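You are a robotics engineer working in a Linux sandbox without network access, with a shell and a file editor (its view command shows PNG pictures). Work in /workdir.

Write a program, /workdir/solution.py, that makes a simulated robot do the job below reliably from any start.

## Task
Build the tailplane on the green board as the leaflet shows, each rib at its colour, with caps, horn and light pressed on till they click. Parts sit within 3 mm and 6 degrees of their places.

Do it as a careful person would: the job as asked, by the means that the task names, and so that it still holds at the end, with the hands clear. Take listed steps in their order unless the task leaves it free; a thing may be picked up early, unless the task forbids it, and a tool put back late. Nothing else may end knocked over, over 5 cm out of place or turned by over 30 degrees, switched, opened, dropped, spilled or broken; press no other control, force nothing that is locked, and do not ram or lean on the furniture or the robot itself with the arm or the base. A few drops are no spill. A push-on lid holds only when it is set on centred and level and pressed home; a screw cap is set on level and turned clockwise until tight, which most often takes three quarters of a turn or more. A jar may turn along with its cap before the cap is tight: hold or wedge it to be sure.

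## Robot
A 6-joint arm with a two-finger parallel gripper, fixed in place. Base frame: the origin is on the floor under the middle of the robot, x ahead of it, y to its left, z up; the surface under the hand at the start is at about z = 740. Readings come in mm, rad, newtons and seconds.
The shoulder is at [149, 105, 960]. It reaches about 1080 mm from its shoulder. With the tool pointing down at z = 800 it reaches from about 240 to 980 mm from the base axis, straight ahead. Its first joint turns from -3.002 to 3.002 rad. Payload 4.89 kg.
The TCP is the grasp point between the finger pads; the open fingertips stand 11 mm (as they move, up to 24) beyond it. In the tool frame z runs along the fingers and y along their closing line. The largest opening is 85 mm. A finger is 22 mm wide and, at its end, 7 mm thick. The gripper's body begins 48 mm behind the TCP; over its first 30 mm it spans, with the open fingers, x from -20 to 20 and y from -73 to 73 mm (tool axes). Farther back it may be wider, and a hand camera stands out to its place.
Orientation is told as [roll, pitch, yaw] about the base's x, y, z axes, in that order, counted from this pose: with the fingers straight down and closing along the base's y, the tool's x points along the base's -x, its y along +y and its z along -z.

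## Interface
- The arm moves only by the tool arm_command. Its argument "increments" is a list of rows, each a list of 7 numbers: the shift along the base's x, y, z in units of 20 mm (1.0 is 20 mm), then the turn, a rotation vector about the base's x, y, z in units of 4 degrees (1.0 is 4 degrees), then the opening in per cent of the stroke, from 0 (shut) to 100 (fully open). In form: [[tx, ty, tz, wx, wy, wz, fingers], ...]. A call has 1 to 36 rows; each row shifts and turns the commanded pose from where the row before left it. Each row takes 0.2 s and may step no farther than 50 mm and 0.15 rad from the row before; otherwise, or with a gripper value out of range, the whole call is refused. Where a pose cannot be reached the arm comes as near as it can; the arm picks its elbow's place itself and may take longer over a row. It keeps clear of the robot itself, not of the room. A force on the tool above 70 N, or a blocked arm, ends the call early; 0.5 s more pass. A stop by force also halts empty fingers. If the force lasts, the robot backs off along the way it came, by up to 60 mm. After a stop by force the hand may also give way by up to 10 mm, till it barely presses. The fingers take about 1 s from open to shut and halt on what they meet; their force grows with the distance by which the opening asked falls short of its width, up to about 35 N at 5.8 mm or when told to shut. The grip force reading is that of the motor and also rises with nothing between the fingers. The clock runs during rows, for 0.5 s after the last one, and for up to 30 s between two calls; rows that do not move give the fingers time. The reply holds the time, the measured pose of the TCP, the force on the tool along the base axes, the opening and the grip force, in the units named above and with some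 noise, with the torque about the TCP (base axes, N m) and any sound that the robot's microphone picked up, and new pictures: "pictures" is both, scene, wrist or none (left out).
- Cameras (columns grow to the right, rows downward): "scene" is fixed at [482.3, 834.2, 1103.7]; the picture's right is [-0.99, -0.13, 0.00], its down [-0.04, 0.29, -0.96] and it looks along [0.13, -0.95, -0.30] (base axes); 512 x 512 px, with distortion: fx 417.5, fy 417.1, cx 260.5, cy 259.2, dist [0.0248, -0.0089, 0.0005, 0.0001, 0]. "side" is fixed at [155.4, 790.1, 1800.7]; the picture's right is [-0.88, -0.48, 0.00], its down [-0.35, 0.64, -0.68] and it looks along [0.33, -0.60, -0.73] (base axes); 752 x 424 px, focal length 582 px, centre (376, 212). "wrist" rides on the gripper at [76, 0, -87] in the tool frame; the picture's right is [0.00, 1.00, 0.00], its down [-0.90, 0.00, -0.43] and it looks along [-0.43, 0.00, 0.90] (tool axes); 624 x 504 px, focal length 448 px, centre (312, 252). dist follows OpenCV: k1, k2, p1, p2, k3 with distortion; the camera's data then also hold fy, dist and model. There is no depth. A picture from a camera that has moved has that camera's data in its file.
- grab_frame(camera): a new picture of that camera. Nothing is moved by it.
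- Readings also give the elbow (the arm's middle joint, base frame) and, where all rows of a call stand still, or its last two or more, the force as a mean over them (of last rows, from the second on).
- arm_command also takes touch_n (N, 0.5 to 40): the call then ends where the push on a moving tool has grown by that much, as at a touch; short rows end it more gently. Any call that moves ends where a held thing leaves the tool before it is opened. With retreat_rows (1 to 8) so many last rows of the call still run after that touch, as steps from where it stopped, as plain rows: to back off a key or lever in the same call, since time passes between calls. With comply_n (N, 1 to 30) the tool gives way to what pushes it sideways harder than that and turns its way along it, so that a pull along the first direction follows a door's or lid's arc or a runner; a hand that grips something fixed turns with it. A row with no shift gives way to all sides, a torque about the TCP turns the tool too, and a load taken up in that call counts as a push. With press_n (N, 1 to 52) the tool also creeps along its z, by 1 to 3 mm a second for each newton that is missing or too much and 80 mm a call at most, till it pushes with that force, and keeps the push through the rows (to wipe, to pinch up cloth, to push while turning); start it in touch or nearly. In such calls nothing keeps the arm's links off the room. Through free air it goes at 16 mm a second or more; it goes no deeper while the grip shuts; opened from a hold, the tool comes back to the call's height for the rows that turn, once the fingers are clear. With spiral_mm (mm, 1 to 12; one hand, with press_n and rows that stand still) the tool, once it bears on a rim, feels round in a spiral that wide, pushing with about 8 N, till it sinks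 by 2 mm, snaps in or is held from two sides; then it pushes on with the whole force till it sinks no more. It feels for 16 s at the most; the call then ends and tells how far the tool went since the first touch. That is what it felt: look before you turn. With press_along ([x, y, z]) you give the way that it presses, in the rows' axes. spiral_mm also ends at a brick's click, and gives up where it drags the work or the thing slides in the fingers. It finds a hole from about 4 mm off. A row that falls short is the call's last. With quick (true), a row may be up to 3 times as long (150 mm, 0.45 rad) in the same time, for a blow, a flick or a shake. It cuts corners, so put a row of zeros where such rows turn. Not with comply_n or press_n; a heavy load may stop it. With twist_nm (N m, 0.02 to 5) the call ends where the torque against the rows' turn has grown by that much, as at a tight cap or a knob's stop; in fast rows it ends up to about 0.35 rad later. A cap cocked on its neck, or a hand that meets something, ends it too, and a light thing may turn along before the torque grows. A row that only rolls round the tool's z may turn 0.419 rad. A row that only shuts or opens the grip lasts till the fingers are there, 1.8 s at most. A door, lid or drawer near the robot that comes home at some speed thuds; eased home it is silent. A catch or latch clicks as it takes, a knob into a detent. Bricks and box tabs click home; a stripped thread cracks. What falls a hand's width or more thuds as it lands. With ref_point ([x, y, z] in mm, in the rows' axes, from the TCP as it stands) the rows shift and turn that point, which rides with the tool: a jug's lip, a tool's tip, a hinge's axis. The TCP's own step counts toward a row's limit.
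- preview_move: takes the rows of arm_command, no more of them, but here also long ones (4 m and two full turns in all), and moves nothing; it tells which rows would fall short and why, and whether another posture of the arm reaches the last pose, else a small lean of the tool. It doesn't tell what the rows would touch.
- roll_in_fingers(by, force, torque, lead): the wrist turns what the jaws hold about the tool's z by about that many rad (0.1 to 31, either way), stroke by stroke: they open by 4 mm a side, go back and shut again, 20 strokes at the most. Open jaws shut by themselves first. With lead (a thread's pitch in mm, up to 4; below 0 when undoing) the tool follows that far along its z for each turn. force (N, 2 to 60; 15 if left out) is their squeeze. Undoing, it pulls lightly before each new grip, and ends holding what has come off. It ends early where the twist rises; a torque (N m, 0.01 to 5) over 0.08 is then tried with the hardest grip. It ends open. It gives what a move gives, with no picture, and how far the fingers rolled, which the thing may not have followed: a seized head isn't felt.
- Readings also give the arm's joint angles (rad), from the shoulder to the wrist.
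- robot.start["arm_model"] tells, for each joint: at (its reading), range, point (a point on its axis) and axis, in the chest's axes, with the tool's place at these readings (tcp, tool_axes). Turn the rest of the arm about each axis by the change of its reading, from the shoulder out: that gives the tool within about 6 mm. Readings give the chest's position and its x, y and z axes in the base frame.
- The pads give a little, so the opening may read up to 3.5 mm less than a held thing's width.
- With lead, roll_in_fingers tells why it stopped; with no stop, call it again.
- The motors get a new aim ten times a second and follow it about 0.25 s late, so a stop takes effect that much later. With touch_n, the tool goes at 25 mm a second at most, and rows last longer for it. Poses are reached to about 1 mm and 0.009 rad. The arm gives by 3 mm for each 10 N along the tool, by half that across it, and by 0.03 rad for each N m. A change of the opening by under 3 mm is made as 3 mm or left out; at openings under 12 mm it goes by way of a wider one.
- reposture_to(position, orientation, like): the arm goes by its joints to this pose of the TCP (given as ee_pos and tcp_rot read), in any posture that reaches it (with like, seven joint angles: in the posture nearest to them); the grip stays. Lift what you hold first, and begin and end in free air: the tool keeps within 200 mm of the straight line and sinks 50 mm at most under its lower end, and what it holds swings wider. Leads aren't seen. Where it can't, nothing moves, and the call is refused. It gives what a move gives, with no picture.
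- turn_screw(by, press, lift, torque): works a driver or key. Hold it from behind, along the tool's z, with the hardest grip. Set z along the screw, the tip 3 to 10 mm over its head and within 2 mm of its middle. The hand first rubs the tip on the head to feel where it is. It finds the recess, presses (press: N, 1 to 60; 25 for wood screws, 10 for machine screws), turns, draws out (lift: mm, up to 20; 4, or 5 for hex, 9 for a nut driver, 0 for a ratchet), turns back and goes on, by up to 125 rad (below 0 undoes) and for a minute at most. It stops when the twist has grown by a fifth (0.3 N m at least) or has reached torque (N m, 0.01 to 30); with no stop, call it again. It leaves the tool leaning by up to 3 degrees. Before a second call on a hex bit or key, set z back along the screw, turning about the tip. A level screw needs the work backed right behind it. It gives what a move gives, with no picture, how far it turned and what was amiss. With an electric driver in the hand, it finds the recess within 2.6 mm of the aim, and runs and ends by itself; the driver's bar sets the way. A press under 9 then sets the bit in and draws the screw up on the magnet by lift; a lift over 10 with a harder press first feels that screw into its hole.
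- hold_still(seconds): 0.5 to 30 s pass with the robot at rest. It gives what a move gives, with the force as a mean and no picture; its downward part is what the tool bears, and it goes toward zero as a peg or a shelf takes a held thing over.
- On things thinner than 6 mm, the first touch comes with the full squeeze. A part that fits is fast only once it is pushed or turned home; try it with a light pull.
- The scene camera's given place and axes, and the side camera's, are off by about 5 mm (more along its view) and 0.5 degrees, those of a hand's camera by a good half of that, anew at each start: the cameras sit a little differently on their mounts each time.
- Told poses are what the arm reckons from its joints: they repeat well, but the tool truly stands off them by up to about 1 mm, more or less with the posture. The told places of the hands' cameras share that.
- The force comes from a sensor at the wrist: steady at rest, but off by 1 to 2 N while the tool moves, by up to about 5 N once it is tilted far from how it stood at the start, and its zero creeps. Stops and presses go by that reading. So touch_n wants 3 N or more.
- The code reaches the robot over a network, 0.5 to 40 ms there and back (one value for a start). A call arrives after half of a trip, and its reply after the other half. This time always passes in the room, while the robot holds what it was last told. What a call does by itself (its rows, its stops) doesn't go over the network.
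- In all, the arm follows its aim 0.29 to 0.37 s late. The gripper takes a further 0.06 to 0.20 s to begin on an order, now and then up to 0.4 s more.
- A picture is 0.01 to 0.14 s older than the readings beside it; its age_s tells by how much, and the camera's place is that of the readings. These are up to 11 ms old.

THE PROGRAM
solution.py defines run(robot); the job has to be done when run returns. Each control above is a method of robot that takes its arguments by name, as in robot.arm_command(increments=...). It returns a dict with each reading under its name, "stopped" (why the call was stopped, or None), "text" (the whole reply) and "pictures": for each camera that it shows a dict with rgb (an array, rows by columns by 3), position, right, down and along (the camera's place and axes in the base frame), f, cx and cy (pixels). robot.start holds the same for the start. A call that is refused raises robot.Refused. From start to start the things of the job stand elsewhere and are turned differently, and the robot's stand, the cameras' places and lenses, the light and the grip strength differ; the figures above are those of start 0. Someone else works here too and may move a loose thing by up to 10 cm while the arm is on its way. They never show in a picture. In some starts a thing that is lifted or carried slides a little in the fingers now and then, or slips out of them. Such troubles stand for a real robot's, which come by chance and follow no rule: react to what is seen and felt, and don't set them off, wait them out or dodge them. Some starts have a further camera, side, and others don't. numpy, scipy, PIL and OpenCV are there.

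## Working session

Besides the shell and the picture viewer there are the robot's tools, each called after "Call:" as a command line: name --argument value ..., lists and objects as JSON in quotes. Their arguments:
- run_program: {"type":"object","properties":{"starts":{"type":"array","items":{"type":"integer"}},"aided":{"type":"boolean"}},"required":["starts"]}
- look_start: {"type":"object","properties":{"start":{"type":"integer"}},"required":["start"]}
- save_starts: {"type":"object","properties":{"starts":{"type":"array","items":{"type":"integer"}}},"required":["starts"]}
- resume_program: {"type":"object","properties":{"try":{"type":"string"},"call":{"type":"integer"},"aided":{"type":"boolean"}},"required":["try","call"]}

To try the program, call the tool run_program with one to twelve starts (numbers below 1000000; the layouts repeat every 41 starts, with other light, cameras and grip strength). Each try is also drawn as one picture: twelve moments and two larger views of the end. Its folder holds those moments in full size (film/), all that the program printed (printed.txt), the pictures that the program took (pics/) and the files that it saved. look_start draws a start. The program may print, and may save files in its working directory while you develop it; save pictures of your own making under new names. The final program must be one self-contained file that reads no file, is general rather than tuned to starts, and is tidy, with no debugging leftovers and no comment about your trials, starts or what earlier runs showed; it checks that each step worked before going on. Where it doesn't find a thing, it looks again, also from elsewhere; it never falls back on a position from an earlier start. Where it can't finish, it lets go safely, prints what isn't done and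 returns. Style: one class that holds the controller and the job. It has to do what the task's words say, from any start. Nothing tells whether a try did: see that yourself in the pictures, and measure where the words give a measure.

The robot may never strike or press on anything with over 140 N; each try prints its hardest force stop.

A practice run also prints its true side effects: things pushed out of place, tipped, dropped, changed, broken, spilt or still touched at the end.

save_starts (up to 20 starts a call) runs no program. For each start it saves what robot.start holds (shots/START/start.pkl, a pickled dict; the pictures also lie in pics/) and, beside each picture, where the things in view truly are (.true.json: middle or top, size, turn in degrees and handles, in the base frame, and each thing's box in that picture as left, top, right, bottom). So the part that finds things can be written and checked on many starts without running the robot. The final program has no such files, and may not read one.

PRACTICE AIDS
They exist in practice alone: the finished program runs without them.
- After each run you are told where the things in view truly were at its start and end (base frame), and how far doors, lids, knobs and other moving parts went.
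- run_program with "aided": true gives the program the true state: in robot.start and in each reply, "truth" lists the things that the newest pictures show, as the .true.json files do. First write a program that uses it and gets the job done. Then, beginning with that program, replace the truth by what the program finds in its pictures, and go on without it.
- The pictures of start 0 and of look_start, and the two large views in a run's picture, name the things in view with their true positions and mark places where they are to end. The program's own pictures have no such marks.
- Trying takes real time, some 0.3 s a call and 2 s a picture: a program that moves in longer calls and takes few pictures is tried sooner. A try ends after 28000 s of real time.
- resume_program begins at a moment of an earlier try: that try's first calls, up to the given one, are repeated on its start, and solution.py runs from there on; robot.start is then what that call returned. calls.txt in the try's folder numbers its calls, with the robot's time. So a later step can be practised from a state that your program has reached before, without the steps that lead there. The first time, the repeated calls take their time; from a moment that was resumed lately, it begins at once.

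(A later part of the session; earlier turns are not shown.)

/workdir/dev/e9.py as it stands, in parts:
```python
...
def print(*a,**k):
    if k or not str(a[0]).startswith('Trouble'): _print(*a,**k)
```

View /tmp/m.png

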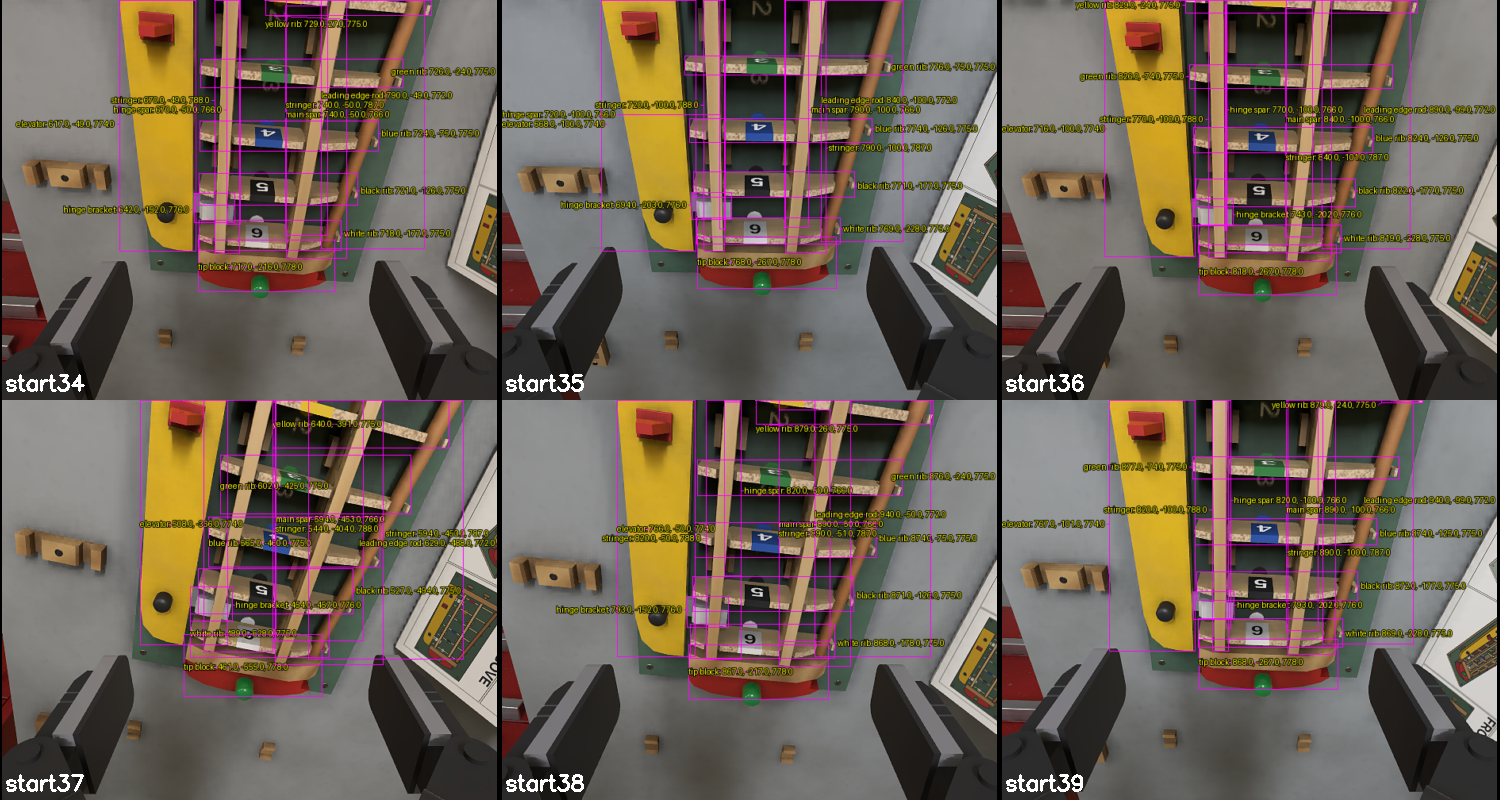

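View /workdir/runs/045_start37/film.png

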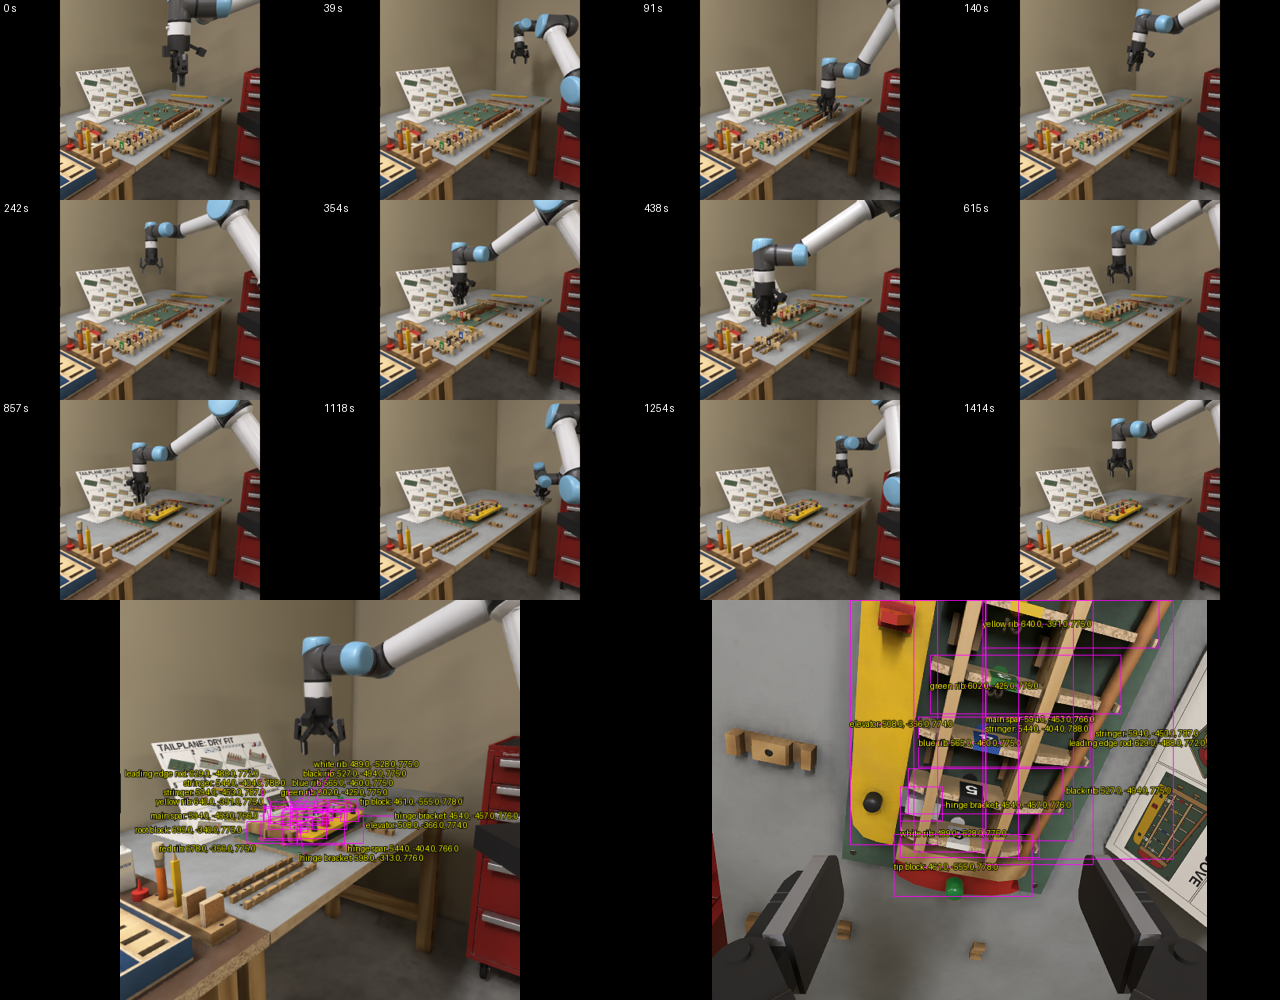

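Call:
run_program --starts '[40]'

```text
start 40: the program ran to its end; ended at 1368 s after 595 calls; force stops 0; side effects: none; picture: runs/046_start40/film.png
truly, at the start (base frame, mm): main spar middle [595.0, -100.0, 758.0], turned -90.0 degrees; hinge spar middle [639.0, -100.0, 758.0], turned -90.0 degrees; red rib middle [676.0, 254.0, 761.0], turned -90.0 degrees; yellow rib middle [674.0, 143.0, 761.0], turned -90.0 degrees; green rib middle [671.0, 328.0, 761.0], turned -90.0 degrees; blue rib middle [669.0, 217.0, 761.0], turned -90.0 degrees; black rib middle [666.0, 291.0, 761.0], turned -90.0 degrees; white rib middle [664.0, 180.0, 761.0], turned -90.0 degrees; root block middle [718.0, 115.0, 757.0], turned 90.0 degrees; tip block middle [945.0, 301.0, 760.0], turned 5.0 degrees; hinge bracket middle [860.0, 213.0, 754.0], turned 121.0 degrees; hinge bracket middle [939.0, 143.0, 754.0], turned 152.0 degrees; elevator middle [797.0, -500.0, 746.0], turned 4.0 degrees; stringer middle [803.0, -347.0, 745.0], turned 3.0 degrees; stringer middle [847.0, -620.0, 745.0], turned 19.0 degrees; leading edge rod middle [819.0, -394.0, 746.0], turned 5.0 degrees
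truly, at the end (base frame, mm): main spar middle [840.0, -100.0, 766.0], turned -90.0 degrees; hinge spar middle [770.0, -100.0, 766.0], turned -90.0 degrees; red rib middle [832.0, 27.0, 775.0], turned -90.0 degrees; yellow rib middle [829.0, -24.0, 775.0], turned -90.0 degrees; green rib middle [827.0, -75.0, 775.0], turned -90.0 degrees; blue rib middle [824.0, -126.0, 775.0], turned -90.0 degrees; black rib middle [822.0, -177.0, 775.0], turned -90.0 degrees; white rib middle [819.0, -228.0, 775.0], turned -90.0 degrees; root block middle [833.0, 50.0, 775.0], turned -90.0 degrees; tip block middle [818.0, -267.0, 778.0], turned -90.0 degrees; hinge bracket middle [744.0, -203.0, 776.0], turned -90.0 degrees; hinge bracket middle [743.0, 1.0, 776.0], turned -89.0 degrees; elevator middle [717.0, -100.0, 774.0], turned -90.0 degrees; stringer middle [841.0, -101.0, 787.0], turned -90.0 degrees; stringer middle [770.0, -100.0, 788.0], turned -90.0 degrees; leading edge rod middle [890.0, -100.0, 772.0], turned -96.0 degrees
Trouble: the hinge spar slipped out of the fingers.
Trouble: the hinge spar slipped out of the fingers.
Trouble: the black rib slipped out of the fingers.
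Trouble: the root block slipped out of the fingers.
Trouble: the fingers met something beside the root block.
The tailplane is built.
```

```bash
cd /workdir; cat > /tmp/rc.py <<'E'
import glob,cv2,numpy as np,json
rows=[]
for d in sorted(glob.glob('runs/04[456]_*')):
    f=sorted(glob.glob(d+'/pics/*_wrist.png'),key=lambda f:int(f.split('/')[-1].split('_')[0]))
    print(d,[x.split('/')[-1] for x in f[-3:]])
    im=cv2.resize(cv2.imread(f[-3]),(390,315),interpolation=cv2.INTER_AREA)
    cv2.putText(im,d.split('_')[-1],(5,305),0,0.6,(255,255,255),2); rows.append(im)
rows+=[rows[0]*0]*(-len(rows)%4)
cv2.imwrite('/tmp/rc.png',np.vstack([np.hstack(rows[i:i+4]) for i in range(0,len(rows),4)]))
E
python /tmp/rc.py
```

```text
runs/044_start28 ['564_wrist.png', '566_wrist.png', '568_wrist.png']
runs/044_start29 ['576_wrist.png', '578_wrist.png', '580_wrist.png']
runs/044_start30 ['512_wrist.png', '514_wrist.png', '516_wrist.png']
runs/044_start31 ['544_wrist.png', '546_wrist.png', '549_wrist.png']
runs/044_start32 ['499_wrist.png', '501_wrist.png', '504_wrist.png']
runs/044_start33 ['542_wrist.png', '544_wrist.png', '546_wrist.png']
runs/045_start34 ['514_wrist.png', '516_wrist.png', '518_wrist.png']
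runs/045_start35 ['535_wrist.png', '537_wrist.png', '539_wrist.png']
runs/045_start36 ['584_wrist.png', '586_wrist.png', '588_wrist.png']
runs/045_start37 ['674_wrist.png', '676_wrist.png', '678_wrist.png']
runs/045_start38 ['543_wrist.png', '545_wrist.png', '547_wrist.png']
runs/045_start39 ['542_wrist.png', '544_wrist.png', '546_wrist.png']
runs/046_start40 ['641_wrist.png', '643_wrist.png', '645_wrist.png']
```

View /tmp/rc.png

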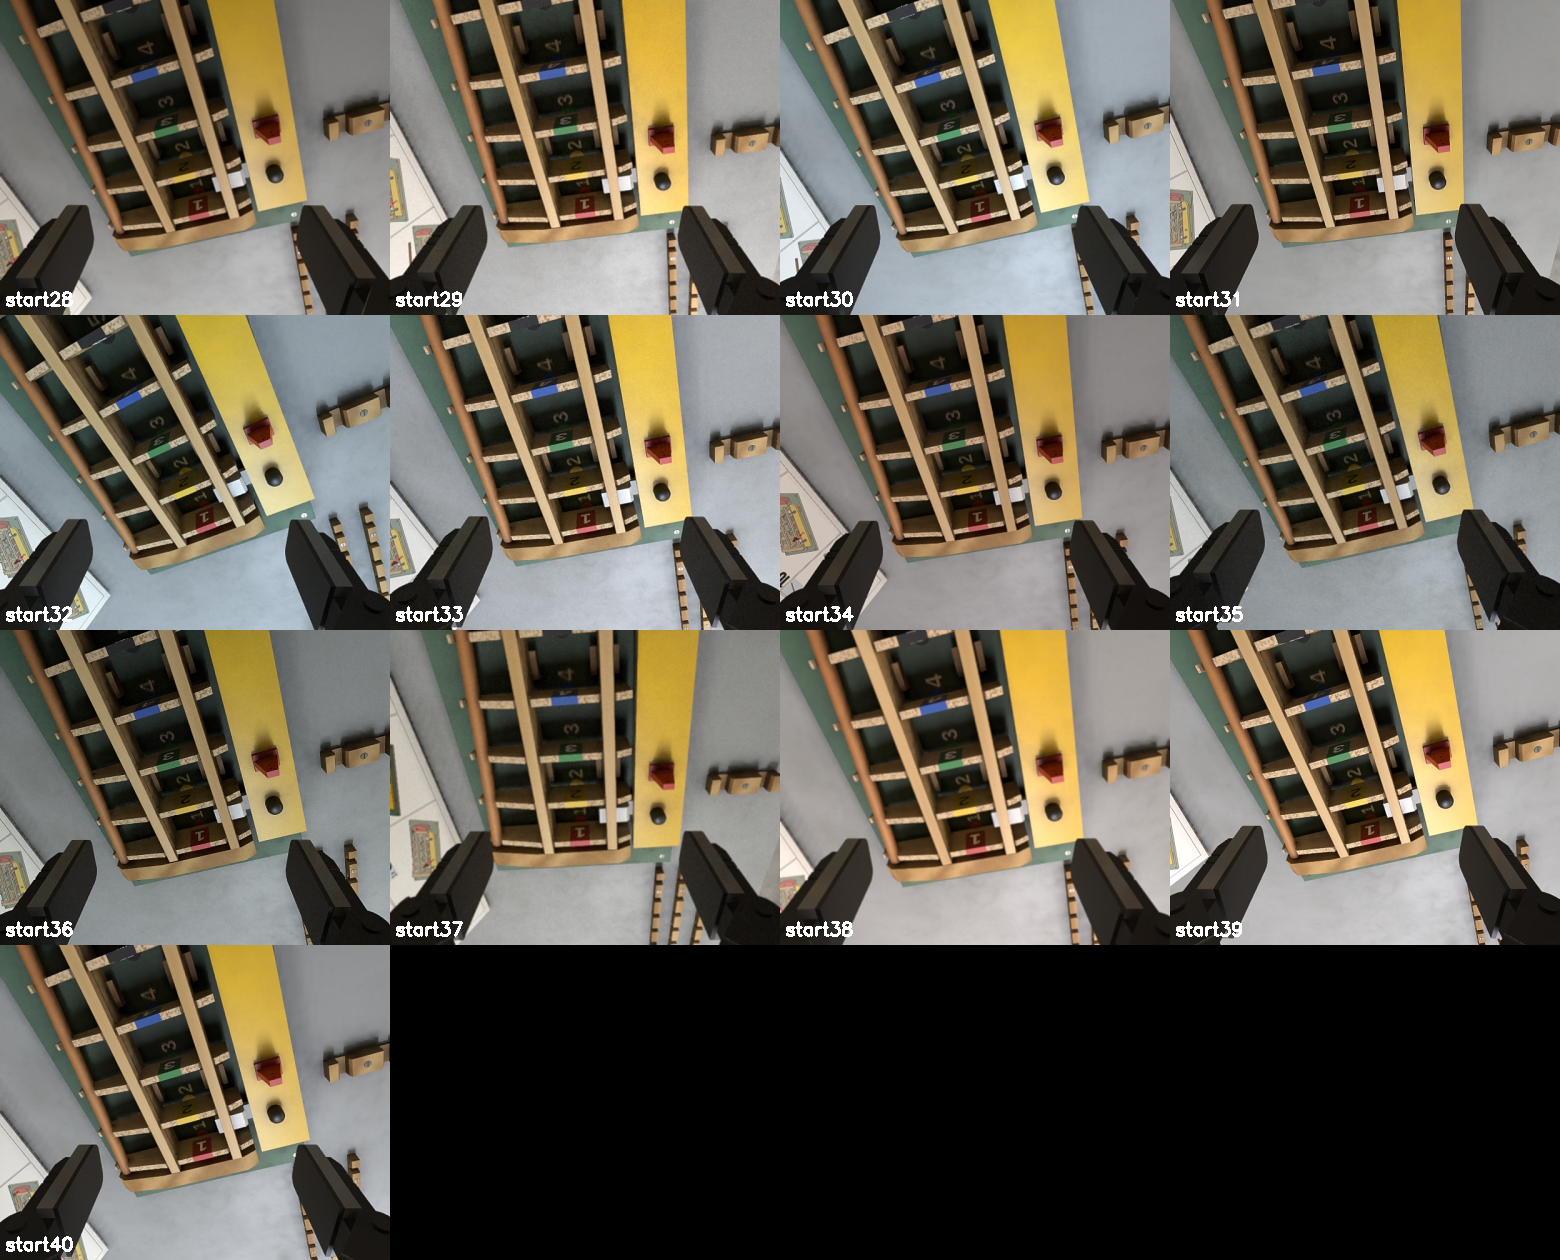

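View /workdir/runs/046_start40/film.png

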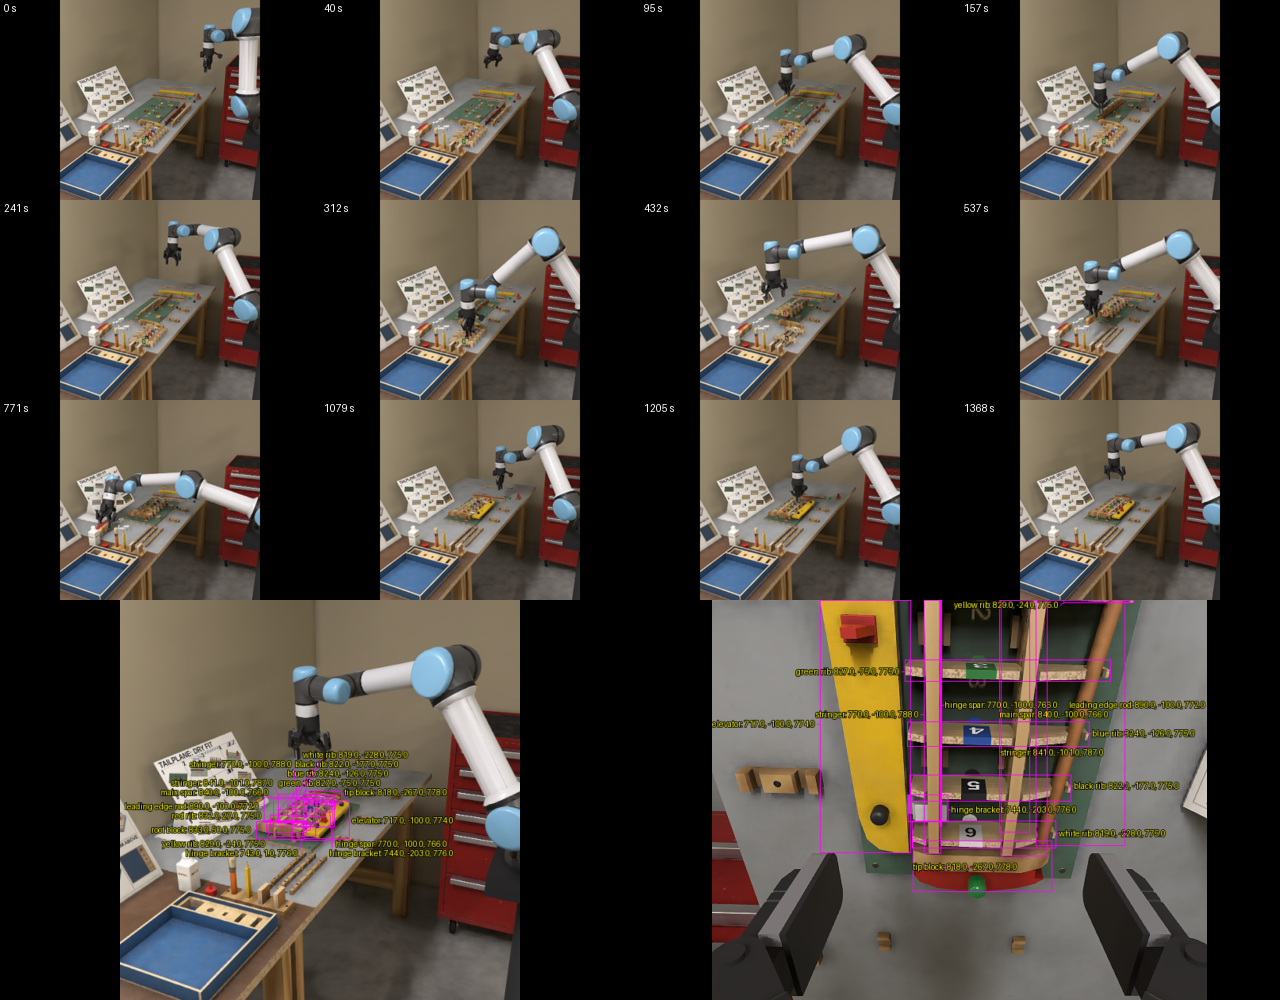

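```bash
cd /workdir; cmp solution.py runs/046_start40/solution.py && cmp solution.py runs/044_start28/solution.py && echo identical; grep -nE "open\(|imwrite|imread|pickle|truth|np\.load|np\.save|sleep" solution.py; grep -n "^import\|^from\|^class " solution.py; for d in runs/04[456]_*; do echo $d slips=$(grep -c "slipped" $d/printed.txt) missed=$(grep -c "missed" $d/printed.txt) met=$(grep -c "met something" $d/printed.txt) bad=$(grep -c "sits badly" $d/printed.txt); done
```

```text
identical
8:import contextlib
9:import functools
10:import itertools
11:import re
12:from dataclasses import dataclass
14:import cv2
15:import numpy as np
16:from scipy.ndimage import gaussian_filter, maximum_filter1d
17:from scipy.optimize import least_squares
18:from scipy.sparse.csgraph import dijkstra
19:from scipy.spatial import ConvexHull, KDTree
20:from scipy.spatial.transform import Rotation
115:class Shape:
371:class Canvas:
427:class View:
520:class Outline:
584:class Match:
675:class Posture:
814:class Thing:
821:class Grip:
880:class Wall:
887:class Part(Thing):
1132:class Sighting:
1217:class Clues:
1395:class Relief:
1447:class Site:
1496:class Plan:
1717:class Trouble(Exception):
1721:class NoWay(Trouble):
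1725:class NoGrip(Trouble):
1729:class TailplaneBuilder:
runs/044_start28 slips=0 missed=0 met=0 bad=1
runs/044_start29 slips=0 missed=0 met=0 bad=0
runs/044_start30 slips=0 missed=1 met=0 bad=0
runs/044_start31 slips=0 missed=1 met=0 bad=0
runs/044_start32 slips=0 missed=0 met=0 bad=0
runs/044_start33 slips=0 missed=1 met=0 bad=0
runs/045_start34 slips=1 missed=1 met=0 bad=0
runs/045_start35 slips=1 missed=0 met=1 bad=0
runs/045_start36 slips=2 missed=0 met=0 bad=0
runs/045_start37 slips=2 missed=1 met=0 bad=1
runs/045_start38 slips=0 missed=0 met=1 bad=1
runs/045_start39 slips=0 missed=0 met=0 bad=0
runs/046_start40 slips=4 missed=0 met=1 bad=0
```

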